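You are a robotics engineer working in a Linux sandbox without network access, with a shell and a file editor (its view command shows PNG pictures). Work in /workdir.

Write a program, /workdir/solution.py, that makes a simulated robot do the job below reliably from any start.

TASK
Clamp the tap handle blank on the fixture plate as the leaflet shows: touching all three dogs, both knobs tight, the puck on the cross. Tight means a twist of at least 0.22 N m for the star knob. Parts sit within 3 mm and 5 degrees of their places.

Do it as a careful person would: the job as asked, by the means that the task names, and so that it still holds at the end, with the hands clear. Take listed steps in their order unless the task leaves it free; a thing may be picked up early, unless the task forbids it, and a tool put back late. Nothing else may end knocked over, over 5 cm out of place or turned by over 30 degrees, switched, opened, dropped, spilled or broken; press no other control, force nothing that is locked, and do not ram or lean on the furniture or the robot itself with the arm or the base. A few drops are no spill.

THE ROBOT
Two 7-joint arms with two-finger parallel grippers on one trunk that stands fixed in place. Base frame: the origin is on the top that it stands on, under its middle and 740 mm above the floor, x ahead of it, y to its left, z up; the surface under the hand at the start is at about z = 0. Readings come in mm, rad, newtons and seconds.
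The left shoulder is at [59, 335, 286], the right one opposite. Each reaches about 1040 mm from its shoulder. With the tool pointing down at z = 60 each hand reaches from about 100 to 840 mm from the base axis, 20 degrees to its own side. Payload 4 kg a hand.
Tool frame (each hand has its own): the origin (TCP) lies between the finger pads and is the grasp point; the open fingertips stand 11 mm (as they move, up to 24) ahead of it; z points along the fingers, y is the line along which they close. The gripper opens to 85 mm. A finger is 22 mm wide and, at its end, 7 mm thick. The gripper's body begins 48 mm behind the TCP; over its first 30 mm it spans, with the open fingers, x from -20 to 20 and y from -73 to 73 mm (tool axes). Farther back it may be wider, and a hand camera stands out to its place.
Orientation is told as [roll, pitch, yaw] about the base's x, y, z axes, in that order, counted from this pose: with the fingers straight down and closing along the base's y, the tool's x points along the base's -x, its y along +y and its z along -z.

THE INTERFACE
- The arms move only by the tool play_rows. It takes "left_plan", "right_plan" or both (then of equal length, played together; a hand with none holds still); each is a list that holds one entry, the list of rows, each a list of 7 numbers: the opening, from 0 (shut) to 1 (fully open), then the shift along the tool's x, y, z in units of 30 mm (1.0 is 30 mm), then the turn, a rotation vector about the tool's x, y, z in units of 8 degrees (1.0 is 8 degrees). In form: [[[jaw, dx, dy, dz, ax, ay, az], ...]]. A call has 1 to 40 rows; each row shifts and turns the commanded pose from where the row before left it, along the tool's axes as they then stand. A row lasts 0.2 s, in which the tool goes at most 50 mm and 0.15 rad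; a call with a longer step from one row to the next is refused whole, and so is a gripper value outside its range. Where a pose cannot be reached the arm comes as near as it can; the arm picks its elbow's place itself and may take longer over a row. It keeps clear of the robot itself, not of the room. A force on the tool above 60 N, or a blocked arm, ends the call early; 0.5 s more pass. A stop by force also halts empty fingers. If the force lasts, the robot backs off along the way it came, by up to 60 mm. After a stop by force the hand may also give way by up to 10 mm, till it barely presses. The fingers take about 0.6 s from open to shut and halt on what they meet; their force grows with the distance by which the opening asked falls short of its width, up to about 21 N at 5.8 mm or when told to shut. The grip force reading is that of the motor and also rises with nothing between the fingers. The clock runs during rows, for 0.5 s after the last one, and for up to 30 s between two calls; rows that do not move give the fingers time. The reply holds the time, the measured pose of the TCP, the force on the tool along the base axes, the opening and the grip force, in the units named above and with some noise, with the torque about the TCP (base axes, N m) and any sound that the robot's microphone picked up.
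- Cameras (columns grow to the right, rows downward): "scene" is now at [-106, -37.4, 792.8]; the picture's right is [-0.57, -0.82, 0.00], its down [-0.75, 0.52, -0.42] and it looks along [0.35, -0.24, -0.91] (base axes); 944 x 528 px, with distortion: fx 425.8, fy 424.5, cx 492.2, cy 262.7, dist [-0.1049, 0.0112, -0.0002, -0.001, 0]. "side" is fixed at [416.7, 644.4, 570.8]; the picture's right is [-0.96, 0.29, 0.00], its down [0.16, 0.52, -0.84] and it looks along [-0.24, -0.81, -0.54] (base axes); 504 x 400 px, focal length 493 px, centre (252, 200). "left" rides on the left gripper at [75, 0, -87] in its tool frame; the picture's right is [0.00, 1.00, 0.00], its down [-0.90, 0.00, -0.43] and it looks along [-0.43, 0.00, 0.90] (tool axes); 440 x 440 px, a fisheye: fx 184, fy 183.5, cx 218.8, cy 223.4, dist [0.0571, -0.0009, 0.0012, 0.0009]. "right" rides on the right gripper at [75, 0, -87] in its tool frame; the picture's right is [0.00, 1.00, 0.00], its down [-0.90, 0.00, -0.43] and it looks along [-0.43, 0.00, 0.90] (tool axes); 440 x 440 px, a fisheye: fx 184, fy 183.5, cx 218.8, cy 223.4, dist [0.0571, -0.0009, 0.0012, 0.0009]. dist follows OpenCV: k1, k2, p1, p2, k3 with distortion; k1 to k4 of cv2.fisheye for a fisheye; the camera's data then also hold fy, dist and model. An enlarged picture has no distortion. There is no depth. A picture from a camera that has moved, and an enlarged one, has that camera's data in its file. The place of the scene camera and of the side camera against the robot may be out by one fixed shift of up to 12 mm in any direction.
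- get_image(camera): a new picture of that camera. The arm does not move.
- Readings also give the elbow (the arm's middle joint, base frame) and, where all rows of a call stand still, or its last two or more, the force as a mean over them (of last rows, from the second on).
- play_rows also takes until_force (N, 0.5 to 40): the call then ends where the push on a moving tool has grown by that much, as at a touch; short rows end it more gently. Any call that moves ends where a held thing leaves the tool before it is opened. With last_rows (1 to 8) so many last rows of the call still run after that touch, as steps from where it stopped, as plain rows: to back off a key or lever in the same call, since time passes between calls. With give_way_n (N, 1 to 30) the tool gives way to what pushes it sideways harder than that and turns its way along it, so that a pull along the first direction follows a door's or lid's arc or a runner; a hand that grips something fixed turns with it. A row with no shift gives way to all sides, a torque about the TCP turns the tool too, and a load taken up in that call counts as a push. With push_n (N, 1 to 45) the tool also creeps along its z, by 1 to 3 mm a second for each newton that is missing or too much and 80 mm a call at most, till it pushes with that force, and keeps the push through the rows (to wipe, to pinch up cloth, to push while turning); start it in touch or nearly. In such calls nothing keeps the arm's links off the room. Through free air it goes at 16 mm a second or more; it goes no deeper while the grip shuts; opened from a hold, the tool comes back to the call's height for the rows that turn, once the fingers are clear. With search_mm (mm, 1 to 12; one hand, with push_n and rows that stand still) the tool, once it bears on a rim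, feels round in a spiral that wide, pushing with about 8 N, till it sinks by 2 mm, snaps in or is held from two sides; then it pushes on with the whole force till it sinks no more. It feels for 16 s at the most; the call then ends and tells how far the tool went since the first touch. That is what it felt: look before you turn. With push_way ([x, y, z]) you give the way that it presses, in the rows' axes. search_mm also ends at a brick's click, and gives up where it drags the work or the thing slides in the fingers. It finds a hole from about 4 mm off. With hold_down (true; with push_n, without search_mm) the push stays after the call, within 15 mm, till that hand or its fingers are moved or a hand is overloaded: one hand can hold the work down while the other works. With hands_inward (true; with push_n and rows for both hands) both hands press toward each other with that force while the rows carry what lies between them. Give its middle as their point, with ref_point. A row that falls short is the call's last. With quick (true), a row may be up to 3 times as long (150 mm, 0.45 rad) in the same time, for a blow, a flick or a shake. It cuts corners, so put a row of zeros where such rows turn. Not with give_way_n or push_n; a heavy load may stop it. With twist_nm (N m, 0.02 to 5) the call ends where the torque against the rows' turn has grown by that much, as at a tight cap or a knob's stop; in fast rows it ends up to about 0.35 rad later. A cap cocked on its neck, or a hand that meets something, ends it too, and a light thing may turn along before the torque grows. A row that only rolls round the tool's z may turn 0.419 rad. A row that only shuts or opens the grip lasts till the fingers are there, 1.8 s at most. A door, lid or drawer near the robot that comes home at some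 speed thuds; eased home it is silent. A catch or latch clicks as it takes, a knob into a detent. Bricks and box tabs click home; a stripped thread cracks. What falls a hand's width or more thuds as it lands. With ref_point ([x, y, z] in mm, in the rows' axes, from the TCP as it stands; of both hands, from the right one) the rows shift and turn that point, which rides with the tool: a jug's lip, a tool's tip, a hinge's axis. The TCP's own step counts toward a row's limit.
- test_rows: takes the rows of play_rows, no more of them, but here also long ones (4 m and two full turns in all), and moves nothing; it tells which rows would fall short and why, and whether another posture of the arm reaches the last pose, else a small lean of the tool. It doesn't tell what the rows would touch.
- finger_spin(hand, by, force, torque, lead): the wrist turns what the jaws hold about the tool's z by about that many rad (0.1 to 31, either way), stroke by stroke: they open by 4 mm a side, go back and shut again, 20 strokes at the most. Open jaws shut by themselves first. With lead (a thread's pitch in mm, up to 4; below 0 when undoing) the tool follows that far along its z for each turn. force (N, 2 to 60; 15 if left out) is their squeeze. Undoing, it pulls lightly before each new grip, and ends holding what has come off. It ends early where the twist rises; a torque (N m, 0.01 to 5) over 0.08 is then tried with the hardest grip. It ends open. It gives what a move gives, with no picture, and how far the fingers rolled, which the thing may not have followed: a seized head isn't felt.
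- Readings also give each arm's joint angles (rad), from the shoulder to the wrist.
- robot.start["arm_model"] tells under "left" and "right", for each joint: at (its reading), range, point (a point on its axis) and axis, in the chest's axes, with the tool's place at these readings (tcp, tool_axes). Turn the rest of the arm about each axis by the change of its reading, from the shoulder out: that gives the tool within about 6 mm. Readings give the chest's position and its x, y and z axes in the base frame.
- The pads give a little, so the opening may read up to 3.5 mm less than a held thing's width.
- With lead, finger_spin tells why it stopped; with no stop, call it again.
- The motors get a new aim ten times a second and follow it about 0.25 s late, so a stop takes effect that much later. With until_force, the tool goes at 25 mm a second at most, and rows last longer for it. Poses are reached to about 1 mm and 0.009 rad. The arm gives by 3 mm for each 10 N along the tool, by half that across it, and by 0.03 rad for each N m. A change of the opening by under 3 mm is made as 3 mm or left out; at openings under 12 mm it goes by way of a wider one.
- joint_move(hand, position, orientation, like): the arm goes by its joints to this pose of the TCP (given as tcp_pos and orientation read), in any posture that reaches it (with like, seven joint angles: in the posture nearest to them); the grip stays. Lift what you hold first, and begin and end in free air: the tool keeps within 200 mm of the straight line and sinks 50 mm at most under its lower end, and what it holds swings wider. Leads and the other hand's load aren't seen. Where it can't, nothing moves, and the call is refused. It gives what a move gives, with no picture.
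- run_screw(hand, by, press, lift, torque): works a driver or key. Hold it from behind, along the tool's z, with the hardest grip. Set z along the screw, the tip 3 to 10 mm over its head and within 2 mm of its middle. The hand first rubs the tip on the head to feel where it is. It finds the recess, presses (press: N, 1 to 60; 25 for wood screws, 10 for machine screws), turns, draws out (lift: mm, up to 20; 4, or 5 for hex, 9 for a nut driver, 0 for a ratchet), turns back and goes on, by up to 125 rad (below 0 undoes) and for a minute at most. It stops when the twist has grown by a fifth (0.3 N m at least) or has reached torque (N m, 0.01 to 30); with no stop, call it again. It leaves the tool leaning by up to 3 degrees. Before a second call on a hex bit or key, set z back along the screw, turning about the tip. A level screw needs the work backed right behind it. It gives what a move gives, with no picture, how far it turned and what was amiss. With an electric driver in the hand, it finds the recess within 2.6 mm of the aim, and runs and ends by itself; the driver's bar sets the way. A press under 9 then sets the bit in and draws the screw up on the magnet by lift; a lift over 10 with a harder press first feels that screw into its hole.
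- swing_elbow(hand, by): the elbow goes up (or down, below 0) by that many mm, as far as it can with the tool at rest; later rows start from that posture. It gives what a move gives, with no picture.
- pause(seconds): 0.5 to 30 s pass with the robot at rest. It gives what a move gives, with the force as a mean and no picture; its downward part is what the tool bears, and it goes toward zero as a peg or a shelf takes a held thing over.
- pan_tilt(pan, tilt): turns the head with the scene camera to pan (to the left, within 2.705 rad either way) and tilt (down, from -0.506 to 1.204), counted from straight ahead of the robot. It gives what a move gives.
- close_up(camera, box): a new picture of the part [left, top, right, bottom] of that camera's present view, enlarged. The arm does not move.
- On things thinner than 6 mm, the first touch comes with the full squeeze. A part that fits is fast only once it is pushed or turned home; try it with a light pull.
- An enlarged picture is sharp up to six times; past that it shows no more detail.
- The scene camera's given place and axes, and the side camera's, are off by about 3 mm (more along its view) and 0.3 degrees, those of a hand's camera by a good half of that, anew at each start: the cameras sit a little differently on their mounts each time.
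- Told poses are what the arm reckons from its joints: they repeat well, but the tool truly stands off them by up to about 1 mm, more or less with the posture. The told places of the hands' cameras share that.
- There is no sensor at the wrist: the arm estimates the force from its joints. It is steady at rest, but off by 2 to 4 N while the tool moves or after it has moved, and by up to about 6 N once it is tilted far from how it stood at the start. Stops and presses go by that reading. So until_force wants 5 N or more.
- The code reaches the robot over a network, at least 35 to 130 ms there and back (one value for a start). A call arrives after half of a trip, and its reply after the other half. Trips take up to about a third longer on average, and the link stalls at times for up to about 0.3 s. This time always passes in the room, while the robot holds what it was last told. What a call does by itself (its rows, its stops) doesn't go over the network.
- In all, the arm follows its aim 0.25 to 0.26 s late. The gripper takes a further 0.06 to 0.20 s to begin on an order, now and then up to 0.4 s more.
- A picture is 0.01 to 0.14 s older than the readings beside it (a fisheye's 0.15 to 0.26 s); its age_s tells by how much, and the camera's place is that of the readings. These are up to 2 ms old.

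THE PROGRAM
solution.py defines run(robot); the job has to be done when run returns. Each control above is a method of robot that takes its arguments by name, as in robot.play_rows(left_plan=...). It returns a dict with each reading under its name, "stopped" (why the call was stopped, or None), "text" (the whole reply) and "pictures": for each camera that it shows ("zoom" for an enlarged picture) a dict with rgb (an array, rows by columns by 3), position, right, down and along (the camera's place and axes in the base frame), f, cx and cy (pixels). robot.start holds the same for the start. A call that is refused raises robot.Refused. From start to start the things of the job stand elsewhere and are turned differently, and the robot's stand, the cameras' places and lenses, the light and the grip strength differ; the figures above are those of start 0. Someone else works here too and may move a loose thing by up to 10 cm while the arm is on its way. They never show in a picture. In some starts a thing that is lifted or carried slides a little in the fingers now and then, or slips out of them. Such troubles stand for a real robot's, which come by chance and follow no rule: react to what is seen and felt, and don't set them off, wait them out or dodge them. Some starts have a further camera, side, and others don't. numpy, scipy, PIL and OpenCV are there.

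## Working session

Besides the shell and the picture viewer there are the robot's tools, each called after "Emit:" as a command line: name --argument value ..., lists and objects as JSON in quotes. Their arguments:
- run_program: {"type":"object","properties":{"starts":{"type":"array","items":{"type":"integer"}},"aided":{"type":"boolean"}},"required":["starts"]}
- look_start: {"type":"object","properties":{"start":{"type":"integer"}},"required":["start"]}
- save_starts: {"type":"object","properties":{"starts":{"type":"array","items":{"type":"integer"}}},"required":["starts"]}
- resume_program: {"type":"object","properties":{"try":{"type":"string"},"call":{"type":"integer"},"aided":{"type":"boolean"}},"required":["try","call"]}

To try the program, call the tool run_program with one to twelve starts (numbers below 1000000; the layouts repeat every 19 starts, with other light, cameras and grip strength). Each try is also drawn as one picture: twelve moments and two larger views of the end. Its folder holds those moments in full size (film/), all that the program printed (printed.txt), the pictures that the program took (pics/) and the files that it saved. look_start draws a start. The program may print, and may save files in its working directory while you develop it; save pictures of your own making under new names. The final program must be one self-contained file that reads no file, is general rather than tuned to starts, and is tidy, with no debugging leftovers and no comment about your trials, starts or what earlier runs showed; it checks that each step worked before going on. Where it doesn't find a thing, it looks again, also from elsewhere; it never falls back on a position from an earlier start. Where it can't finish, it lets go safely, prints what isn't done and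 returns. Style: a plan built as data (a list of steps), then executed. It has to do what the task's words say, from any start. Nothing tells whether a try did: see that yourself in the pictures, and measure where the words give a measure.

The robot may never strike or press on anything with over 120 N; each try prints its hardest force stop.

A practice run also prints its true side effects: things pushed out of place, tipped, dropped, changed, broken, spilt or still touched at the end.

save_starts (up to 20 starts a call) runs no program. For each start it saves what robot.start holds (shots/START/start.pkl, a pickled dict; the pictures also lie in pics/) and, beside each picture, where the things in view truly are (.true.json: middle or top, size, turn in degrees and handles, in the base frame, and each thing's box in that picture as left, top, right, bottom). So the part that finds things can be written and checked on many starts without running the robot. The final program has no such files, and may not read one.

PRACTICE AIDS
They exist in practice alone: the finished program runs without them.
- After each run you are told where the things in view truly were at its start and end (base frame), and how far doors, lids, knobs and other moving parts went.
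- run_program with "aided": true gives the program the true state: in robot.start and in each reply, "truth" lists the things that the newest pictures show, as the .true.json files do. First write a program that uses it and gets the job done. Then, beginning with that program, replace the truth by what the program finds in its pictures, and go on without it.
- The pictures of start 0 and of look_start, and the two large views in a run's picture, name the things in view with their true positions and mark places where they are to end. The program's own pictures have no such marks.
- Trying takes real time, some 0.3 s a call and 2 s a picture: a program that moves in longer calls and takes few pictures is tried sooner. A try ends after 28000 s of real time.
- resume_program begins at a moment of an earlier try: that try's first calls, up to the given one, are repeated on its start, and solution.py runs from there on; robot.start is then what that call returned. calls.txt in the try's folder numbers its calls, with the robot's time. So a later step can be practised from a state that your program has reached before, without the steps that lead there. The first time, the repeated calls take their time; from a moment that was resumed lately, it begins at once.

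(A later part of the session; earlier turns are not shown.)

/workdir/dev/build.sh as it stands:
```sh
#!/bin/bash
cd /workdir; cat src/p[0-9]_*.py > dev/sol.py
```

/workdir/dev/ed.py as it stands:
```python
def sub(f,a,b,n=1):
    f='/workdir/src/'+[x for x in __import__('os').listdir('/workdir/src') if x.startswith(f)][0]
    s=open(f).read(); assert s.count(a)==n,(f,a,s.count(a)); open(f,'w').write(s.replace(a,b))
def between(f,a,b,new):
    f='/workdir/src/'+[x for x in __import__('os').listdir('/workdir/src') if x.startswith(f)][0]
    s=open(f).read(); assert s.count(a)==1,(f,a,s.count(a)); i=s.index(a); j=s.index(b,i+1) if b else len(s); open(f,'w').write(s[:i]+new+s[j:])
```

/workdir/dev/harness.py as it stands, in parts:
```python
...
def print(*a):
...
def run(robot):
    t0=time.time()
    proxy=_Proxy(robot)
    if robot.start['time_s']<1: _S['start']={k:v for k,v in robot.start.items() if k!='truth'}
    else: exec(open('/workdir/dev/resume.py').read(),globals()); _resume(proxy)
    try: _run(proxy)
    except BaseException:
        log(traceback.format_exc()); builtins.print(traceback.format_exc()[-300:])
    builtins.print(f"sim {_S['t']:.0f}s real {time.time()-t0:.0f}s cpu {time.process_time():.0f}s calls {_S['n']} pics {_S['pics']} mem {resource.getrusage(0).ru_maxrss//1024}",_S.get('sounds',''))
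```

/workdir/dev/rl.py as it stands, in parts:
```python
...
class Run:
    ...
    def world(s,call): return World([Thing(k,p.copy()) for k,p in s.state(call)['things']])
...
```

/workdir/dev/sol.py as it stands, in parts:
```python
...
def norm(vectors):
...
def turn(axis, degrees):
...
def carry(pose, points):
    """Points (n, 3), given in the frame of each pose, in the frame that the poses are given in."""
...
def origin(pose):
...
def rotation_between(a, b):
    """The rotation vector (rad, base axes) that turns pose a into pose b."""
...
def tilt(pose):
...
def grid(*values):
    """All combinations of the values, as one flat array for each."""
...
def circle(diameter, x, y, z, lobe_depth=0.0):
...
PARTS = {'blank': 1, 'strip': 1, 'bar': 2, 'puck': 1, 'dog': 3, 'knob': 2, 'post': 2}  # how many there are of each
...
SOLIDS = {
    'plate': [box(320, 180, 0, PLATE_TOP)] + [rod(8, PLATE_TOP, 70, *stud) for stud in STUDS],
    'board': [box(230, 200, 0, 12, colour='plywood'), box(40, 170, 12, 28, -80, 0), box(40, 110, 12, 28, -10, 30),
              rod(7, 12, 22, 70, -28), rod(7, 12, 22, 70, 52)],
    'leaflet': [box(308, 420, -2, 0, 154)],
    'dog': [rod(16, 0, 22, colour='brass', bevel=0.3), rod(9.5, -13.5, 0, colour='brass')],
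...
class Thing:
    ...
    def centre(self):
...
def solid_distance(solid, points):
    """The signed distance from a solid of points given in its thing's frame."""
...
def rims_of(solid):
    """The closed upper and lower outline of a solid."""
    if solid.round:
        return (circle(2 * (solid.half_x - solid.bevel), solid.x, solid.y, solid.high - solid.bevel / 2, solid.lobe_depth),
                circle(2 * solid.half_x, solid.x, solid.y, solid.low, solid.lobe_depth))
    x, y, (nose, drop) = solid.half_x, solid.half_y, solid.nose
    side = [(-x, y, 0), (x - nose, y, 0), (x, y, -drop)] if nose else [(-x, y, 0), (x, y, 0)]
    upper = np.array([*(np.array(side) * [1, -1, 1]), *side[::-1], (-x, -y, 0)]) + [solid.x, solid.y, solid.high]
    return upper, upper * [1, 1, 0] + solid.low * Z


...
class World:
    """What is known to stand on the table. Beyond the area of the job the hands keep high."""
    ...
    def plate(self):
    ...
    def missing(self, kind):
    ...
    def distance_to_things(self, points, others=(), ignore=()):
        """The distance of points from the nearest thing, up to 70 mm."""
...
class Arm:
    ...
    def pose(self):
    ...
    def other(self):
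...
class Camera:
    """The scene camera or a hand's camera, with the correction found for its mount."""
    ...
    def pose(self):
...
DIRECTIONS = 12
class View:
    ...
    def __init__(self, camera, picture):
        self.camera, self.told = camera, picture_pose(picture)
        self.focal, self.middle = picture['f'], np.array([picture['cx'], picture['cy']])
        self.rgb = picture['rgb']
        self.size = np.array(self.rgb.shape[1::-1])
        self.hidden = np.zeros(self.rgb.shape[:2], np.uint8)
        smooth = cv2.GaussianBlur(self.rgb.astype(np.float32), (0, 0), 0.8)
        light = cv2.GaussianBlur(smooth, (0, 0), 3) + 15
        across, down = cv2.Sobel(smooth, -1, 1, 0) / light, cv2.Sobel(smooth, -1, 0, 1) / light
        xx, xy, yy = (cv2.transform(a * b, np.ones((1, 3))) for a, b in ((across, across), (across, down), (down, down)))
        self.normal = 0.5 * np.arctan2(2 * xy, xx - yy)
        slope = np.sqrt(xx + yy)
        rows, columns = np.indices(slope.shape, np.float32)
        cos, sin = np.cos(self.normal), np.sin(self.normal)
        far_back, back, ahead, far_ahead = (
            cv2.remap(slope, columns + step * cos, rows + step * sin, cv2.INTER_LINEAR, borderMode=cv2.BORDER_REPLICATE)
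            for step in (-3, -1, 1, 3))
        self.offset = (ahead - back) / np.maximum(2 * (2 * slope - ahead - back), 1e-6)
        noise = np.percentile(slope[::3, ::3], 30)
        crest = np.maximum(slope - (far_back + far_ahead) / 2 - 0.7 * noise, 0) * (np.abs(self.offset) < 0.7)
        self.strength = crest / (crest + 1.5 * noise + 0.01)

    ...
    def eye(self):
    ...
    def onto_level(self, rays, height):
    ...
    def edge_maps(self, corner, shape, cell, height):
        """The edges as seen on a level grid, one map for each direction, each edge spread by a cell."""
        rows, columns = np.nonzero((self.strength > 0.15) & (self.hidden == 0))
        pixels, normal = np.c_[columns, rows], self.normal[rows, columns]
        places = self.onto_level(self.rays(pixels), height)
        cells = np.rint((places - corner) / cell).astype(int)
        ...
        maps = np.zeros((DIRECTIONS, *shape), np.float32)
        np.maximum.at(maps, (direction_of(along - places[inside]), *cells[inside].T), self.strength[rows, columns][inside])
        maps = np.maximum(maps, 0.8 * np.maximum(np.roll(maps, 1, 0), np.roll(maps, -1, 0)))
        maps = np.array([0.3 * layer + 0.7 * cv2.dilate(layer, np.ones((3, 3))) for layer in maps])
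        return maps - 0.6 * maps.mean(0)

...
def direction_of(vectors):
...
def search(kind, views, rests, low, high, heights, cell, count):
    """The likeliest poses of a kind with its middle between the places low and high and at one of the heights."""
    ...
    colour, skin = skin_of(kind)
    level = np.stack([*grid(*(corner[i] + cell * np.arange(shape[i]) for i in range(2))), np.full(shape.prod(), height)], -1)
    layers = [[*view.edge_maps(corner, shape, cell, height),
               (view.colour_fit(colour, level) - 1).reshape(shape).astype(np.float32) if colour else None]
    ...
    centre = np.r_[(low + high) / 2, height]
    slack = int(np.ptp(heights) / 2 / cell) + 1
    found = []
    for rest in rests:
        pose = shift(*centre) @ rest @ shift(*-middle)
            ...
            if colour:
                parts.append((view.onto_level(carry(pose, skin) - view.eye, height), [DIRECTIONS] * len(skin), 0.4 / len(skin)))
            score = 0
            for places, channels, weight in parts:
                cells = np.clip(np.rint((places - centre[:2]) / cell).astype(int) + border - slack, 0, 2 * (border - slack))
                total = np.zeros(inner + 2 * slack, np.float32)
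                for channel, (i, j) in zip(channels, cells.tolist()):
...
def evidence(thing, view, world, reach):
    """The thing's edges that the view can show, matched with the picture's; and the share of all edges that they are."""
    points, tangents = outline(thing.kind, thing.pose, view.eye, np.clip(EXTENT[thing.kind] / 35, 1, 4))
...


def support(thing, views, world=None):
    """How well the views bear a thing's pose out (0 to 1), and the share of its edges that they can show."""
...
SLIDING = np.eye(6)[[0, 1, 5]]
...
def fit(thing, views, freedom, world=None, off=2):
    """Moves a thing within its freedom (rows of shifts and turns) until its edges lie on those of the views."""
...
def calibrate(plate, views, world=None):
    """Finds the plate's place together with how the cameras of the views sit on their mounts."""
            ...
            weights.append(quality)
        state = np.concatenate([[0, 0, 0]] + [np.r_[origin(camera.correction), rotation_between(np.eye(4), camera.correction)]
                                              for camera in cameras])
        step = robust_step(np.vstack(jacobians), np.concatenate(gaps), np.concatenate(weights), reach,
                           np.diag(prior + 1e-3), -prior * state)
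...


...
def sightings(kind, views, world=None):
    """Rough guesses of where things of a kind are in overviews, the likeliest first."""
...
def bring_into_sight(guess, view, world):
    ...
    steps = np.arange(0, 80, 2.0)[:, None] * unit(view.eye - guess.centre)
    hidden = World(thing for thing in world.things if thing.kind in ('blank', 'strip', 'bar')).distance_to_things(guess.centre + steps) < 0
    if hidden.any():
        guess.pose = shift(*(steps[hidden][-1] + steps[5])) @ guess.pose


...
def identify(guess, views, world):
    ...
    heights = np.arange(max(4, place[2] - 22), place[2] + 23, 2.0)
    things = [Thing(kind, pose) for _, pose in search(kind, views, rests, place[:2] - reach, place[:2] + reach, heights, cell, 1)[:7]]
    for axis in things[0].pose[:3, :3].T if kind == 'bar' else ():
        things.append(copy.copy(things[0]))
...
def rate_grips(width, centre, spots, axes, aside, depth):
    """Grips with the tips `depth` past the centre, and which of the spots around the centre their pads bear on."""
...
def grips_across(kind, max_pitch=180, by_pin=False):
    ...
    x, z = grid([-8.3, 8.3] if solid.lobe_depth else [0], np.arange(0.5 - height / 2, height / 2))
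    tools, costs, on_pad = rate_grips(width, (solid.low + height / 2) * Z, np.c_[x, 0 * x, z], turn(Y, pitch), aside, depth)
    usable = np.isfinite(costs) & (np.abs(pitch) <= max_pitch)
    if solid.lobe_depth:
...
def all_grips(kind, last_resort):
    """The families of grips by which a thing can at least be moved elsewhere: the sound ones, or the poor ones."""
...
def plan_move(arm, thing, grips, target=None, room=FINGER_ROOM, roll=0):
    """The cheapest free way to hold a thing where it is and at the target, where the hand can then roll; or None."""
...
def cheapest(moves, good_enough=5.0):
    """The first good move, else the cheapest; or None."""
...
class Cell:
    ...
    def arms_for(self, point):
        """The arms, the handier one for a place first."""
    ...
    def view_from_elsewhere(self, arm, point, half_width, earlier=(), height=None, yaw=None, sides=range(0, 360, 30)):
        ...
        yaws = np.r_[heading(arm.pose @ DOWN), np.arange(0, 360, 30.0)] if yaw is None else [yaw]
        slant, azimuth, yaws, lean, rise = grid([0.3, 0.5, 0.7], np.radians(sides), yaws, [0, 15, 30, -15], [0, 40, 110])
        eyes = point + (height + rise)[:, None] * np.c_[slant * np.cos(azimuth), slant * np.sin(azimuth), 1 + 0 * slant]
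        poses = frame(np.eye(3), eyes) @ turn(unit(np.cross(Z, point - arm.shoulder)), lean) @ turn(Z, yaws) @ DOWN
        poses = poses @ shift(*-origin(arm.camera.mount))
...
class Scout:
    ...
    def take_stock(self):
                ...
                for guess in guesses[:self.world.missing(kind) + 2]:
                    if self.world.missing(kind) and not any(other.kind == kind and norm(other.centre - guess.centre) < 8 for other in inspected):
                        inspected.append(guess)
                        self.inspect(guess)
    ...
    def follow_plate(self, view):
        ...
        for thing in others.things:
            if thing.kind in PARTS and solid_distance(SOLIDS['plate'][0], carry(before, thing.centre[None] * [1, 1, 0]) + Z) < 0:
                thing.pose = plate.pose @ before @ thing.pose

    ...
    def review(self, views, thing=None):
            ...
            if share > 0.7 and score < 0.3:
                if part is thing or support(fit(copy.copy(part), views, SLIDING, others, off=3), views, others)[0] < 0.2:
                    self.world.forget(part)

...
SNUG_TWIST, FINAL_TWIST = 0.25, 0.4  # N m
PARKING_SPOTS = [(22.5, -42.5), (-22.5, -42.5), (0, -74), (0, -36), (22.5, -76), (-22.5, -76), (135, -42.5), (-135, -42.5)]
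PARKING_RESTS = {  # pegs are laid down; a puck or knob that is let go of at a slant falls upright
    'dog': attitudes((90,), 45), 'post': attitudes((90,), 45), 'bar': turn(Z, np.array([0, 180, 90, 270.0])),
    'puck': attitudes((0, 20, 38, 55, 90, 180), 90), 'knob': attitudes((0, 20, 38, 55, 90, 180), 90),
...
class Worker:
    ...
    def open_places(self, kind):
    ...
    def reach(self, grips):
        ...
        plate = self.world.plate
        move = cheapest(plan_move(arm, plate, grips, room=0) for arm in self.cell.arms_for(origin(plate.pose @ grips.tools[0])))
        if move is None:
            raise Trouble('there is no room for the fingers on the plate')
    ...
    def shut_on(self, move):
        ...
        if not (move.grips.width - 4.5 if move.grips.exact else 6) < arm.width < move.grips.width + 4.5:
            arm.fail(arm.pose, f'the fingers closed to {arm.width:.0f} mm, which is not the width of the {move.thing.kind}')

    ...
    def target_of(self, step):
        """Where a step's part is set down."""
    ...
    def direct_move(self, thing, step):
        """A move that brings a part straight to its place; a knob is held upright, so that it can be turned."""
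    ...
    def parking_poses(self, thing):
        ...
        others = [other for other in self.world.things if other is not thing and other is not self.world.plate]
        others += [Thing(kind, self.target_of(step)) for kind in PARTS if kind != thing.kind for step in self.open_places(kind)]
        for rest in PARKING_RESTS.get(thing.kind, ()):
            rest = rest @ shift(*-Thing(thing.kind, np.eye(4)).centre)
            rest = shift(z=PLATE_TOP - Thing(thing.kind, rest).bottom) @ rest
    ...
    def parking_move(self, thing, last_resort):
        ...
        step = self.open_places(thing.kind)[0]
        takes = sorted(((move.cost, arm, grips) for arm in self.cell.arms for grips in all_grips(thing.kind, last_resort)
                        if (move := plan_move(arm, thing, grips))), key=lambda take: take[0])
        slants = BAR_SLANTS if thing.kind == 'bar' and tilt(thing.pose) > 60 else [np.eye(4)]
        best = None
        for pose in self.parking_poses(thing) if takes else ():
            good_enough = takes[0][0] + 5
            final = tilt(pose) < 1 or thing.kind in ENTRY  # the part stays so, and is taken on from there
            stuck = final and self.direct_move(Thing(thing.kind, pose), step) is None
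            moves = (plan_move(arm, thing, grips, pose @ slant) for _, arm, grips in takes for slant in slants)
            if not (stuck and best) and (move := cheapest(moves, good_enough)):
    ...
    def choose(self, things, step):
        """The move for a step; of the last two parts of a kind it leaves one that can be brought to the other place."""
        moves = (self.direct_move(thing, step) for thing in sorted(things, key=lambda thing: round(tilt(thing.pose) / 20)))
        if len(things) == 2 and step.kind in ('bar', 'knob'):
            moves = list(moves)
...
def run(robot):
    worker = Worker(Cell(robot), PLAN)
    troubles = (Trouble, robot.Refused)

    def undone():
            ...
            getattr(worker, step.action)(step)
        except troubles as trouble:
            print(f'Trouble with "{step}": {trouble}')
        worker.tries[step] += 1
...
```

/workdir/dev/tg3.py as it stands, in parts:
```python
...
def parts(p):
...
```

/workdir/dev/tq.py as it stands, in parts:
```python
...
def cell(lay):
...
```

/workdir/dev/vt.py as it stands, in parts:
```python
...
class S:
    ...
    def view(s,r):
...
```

```bash
cd /workdir/dev; export OMP_NUM_THREADS=1 OPENBLAS_NUM_THREADS=1; python - <<'E'
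import sys; sys.path.insert(0,'/workdir/dev')
from ed import *
sub('p2',"""        return (circle(2 * (solid.half_x - solid.bevel), solid.x, solid.y, solid.high - solid.bevel / 2, solid.lobe_depth),
                circle(2 * solid.half_x, solid.x, solid.y, solid.low, solid.lobe_depth))
""","""        rims = (solid.half_x - solid.bevel, solid.high - solid.bevel / 2), (solid.half_x, solid.low)
        return tuple(circle(2 * radius, solid.x, solid.y, z, solid.lobe_depth) for radius, z in rims)
""")
sub('p3',"""            if (growth or wanted.min() > 0) and links.min() > min(0, links[0] - 10) and body.min() > min(4, *body[[0, -1]] - 2) \\
                    and (self""","""            if (growth or wanted.min() > 0) and links.min() > min(0, links[0] - 10) \\
                    and body.min() > min(4, *body[[0, -1]] - 2) \\
                    and (self""")
sub('p5',"""        xx, xy, yy = (cv2.transform(a * b, np.ones((1, 3))) for a, b in ((across, across), (across, down), (down, down)))
""","""        xx, xy, yy = (cv2.transform(product, np.ones((1, 3))) for product in (across ** 2, across * down, down ** 2))
""")
sub('p5',"""        np.maximum.at(maps, (direction_of(along - places[inside]), *cells[inside].T), self.strength[rows, columns][inside])
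""","""        directions = direction_of(along - places[inside])
        np.maximum.at(maps, (directions, *cells[inside].T), self.strength[rows, columns][inside])
""")
sub('p5',"""    level = np.stack([*grid(*(corner[i] + cell * np.arange(shape[i]) for i in range(2))), np.full(shape.prod(), height)], -1)
""","""    level = np.stack(grid(*(corner[i] + cell * np.arange(shape[i]) for i in range(2)), [height]), -1)
""")
sub('p5',"""                parts.append((view.onto_level(carry(pose, skin) - view.eye, height), [DIRECTIONS] * len(skin), 0.4 / len(skin)))
""","""                coloured = view.onto_level(carry(pose, skin) - view.eye, height)
                parts.append((coloured, [DIRECTIONS] * len(skin), 0.4 / len(skin)))
""")
sub('p5',"""                cells = np.clip(np.rint((places - centre[:2]) / cell).astype(int) + border - slack, 0, 2 * (border - slack))
""","""                cells = np.clip(np.rint((places - centre[:2]) / cell).astype(int) + margin, 0, 2 * margin)
""")
sub('p5',"""    slack = int(np.ptp(heights) / 2 / cell) + 1
""","""    slack = int(np.ptp(heights) / 2 / cell) + 1
    margin = border - slack
""")
sub('p5',"""The thing's edges that the view can show, matched with the picture's; and the share of all edges that they are.""","""The thing's edges that the view can show, matched with the picture's; and their share of all its edges.""")
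sub('p5',"""        state = np.concatenate([[0, 0, 0]] + [np.r_[origin(camera.correction), rotation_between(np.eye(4), camera.correction)]
                                              for camera in cameras])
""","""        corrections = np.array([camera.correction for camera in cameras])
        state = np.r_[0, 0, 0, np.c_[origin(corrections), rotation_between(np.eye(4), corrections)].ravel()]
""")
sub('p5',"""    hidden = World(thing for thing in world.things if thing.kind in ('blank', 'strip', 'bar')).distance_to_things(guess.centre + steps) < 0
""","""    flat_parts = World(thing for thing in world.things if thing.kind in ('blank', 'strip', 'bar'))
    hidden = flat_parts.distance_to_things(guess.centre + steps) < 0
""")
sub('p5',"""    things = [Thing(kind, pose) for _, pose in search(kind, views, rests, place[:2] - reach, place[:2] + reach, heights, cell, 1)[:7]]
""","""    found = search(kind, views, rests, place[:2] - reach, place[:2] + reach, heights, cell, 1)
    things = [Thing(kind, pose) for _, pose in found[:7]]
""")
sub('p6',"""    tools, costs, on_pad = rate_grips(width, (solid.low + height / 2) * Z, np.c_[x, 0 * x, z], turn(Y, pitch), aside, depth)
""","""    centre = (solid.low + height / 2) * Z
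    tools, costs, on_pad = rate_grips(width, centre, np.c_[x, 0 * x, z], turn(Y, pitch), aside, depth)
""")
sub('p7',"""        slant, azimuth, yaws, lean, rise = grid([0.3, 0.5, 0.7], np.radians(sides), yaws, [0, 15, 30, -15], [0, 40, 110])
""","""        slant, azimuth, yaws, lean, rise = grid([0.3, 0.5, 0.7], np.radians(sides), yaws,
                                                [0, 15, 30, -15], [0, 40, 110])
""")
sub('p7',"""                    if self.world.missing(kind) and not any(other.kind == kind and norm(other.centre - guess.centre) < 8 for other in inspected):
""","""                    known = any(other.kind == kind and norm(other.centre - guess.centre) < 8 for other in inspected)
                    if self.world.missing(kind) and not known:
""")
sub('p7',"""            if thing.kind in PARTS and solid_distance(SOLIDS['plate'][0], carry(before, thing.centre[None] * [1, 1, 0]) + Z) < 0:
""","""            foot = carry(before, thing.centre[None] * [1, 1, 0]) + Z
            if thing.kind in PARTS and solid_distance(SOLIDS['plate'][0], foot) < 0:
""")
sub('p7',"""                if part is thing or support(fit(copy.copy(part), views, SLIDING, others, off=3), views, others)[0] < 0.2:
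""","""                nearby = fit(copy.copy(part), views, SLIDING, others, off=3)
                if part is thing or support(nearby, views, others)[0] < 0.2:
""")
sub('p8',"""PARKING_SPOTS = [(22.5, -42.5), (-22.5, -42.5), (0, -74), (0, -36), (22.5, -76), (-22.5, -76), (135, -42.5), (-135, -42.5)]
""","""PARKING_SPOTS = [(22.5, -42.5), (-22.5, -42.5), (0, -74), (0, -36), (22.5, -76), (-22.5, -76),
                 (135, -42.5), (-135, -42.5)]
""")
sub('p8',"""        move = cheapest(plan_move(arm, plate, grips, room=0) for arm in self.cell.arms_for(origin(plate.pose @ grips.tools[0])))
""","""        arms = self.cell.arms_for(origin(plate.pose @ grips.tools[0]))
        move = cheapest(plan_move(arm, plate, grips, room=0) for arm in arms)
""")
sub('p8',"""f'the fingers closed to {arm.width:.0f} mm, which is not the width of the {move.thing.kind}'""","""f'the fingers closed to {arm.width:.0f} mm, not on the {move.thing.kind}'""")
sub('p8',"""        others += [Thing(kind, self.target_of(step)) for kind in PARTS if kind != thing.kind for step in self.open_places(kind)]
""","""        others += [Thing(kind, self.target_of(step))
                   for kind in PARTS if kind != thing.kind for step in self.open_places(kind)]
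""")
sub('p8',"""        takes = sorted(((move.cost, arm, grips) for arm in self.cell.arms for grips in all_grips(thing.kind, last_resort)
                        if (move := plan_move(arm, thing, grips))), key=lambda take: take[0])
""","""        takes = (plan_move(arm, thing, grips) for arm in self.cell.arms for grips in all_grips(thing.kind, last_resort))
        takes = sorted(filter(None, takes), key=lambda take: take.cost)
""")
sub('p8',"good_enough = takes[0][0] + 5","good_enough = takes[0].cost + 5")
sub('p8',"moves = (plan_move(arm, thing, grips, pose @ slant) for _, arm, grips in takes for slant in slants)","moves = (plan_move(take.arm, thing, take.grips, pose @ slant) for take in takes for slant in slants)")
sub('p8',"""        moves = (self.direct_move(thing, step) for thing in sorted(things, key=lambda thing: round(tilt(thing.pose) / 20)))
""","""        things = sorted(things, key=lambda thing: round(tilt(thing.pose) / 20))
        moves = (self.direct_move(thing, step) for thing in things)
""")
sub('p9',"""    troubles = (Trouble, robot.Refused)
""","")
sub('p9',"""        except troubles as trouble:
            print(f'Trouble with""","""        except Exception as trouble:  # whatever it was, the next round begins by making the hands safe
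            print(f'Trouble with""")
sub('p9',"except troubles as trouble:","except (Trouble, robot.Refused) as trouble:")
E
bash build.sh; awk 'length>120{print FILENAME":"FNR": "$0}' ../src/p*.py; cat ../src/p9*.py | tail -30; cp o0.txt p0.txt; timeout 300 python tp.py 0 > o0.txt 2>&1; diff <(sed 's/ [0-9.]*$//' o0.txt) <(sed 's/ [0-9.]*$//' p0.txt) && echo same; python t24.py | head -3
```

```text
    Step('verify', 'blank', (*STOCK_PLACE, 26)),
    Step('put', 'puck', (*STOCK_PLACE, 50)),
    Step('check', 'plate'),
]
MAX_TRIES = 12


def run(robot):
    worker = Worker(Cell(robot), PLAN)

    def undone():
        return [step for step in PLAN if not worker.is_done(step)]

    while undone() and max(worker.tries.values(), default=0) < MAX_TRIES:
        step = undone()[0]
        try:
            worker.recover()
            if step.action != 'survey':
                worker.scout.take_stock()
                step = undone()[0]
            getattr(worker, step.action)(step)
        except Exception as trouble:  # whatever it was, the next round begins by making the hands safe
            print(f'Trouble with "{step}": {trouble}')
        worker.tries[step] += 1
    try:
        worker.recover()
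        worker.cell.make_way_for(None)
    except (Trouble, robot.Refused) as trouble:
        print(f'Trouble on the way to rest: {trouble}')
    print('Not done: ' + '; '.join(map(str, undone())) if undone() else 'The blank is clamped.')
same
028 113 two [ 0.6  1.3 25.5] [ 0.6  1.3 25.5] [ 0.5  1.3 25.5] v1 [0.4 0.8] [0.4 0.8] [0.4 0.8] v2 [0.8 1.1] [0.8 1.1] [0.8 1. ]
028 95 two [ 0.1 -0.6 22.8] [ 0.2 -0.6 22.8] [ 0.1 -0.6 22.8] v1 [ 0.1 -0.6] [ 0.1 -0.6] [ 0.1 -0.6] v2 [ 0.3 -0.7] [ 2.2 -0.6] [ 0.3 -0.7]
037 100 two [ 1.1 -0.4 24.1] [ 1.1 -0.4 24. ] [ 1.1 -0.3 24.4] v1 [ 0.8 -0.6] [ 0.8 -0.6] [ 0.8 -0.6] v2 [ 1.  -0.2] [ 1.  -0.2] [ 1.  -0.2]Traceback (most recent call last):
  File "/workdir/dev/t24.py", line 26, in <module>
    print(run,st,'two',*two,'v1',*out[0],'v2',*out[1],flush=True)
    ~~~~~^^^^^^^^^^^^^^^^^^^^^^^^^^^^^^^^^^^^^^^^^^^^^^^^^^^^^^^^
BrokenPipeError: [Errno 32] Broken pipe
Exception ignored on flushing sys.stdout:
BrokenPipeError: [Errno 32] Broken pipe
```

```bash
cd /workdir/dev; export OMP_NUM_THREADS=1 OPENBLAS_NUM_THREADS=1; cat /tmp/src_040/p[0-9]_*.py > old.py; cat > t27.py <<'E'
import rl,old,sol,numpy as np,copy,types
r=rl.Run('040',105); W=r.world(100)
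for M in (old,sol):
    vs=[r.view(n) for n in (2,3,4)]; wide=[r.view(1)]
    for v in vs+wide: v.__class__=M.View
    g=M.sightings('dog',vs[:2],M.World(M.Thing(t.kind,t.pose) for t in W.things)); print([x.centre.round(2) for x in g[:3]])
    cam=M.Camera.__new__(M.Camera); cam.correction=np.eye(4); cam.cast=vs[0].camera.cast; cam.stiffness=0.3/np.repeat([8.0,0.005],3)**2
    for v in vs: v.camera=cam
    p=M.Thing('plate',W.plate.pose.copy()); M.calibrate(p,vs); print(p.pose[:2,3].round(4).tolist(),cam.correction[:3,3].round(4).tolist())
E
python t27.py; rm old.py; cp sol.py ../solution.py; rm -rf /tmp/src_044; cp -r ../src /tmp/src_044; tail -5 ../solution.py
```

```text
[array([270.5, 114.9,  24. ]), array([184.2,  63.1,  24. ]), array([246.5, 180.9,  24. ])]
[268.3978, -94.1364] [0.0347, 1.5418, 3.9863]
[array([270.5, 114.9,  24. ]), array([184.2,  63.1,  24. ]), array([246.5, 180.9,  24. ])]
[268.3978, -94.1364] [0.0347, 1.5418, 3.9863]
        worker.recover()
        worker.cell.make_way_for(None)
    except (Trouble, robot.Refused) as trouble:
        print(f'Trouble on the way to rest: {trouble}')
    print('Not done: ' + '; '.join(map(str, undone())) if undone() else 'The blank is clamped.')
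```

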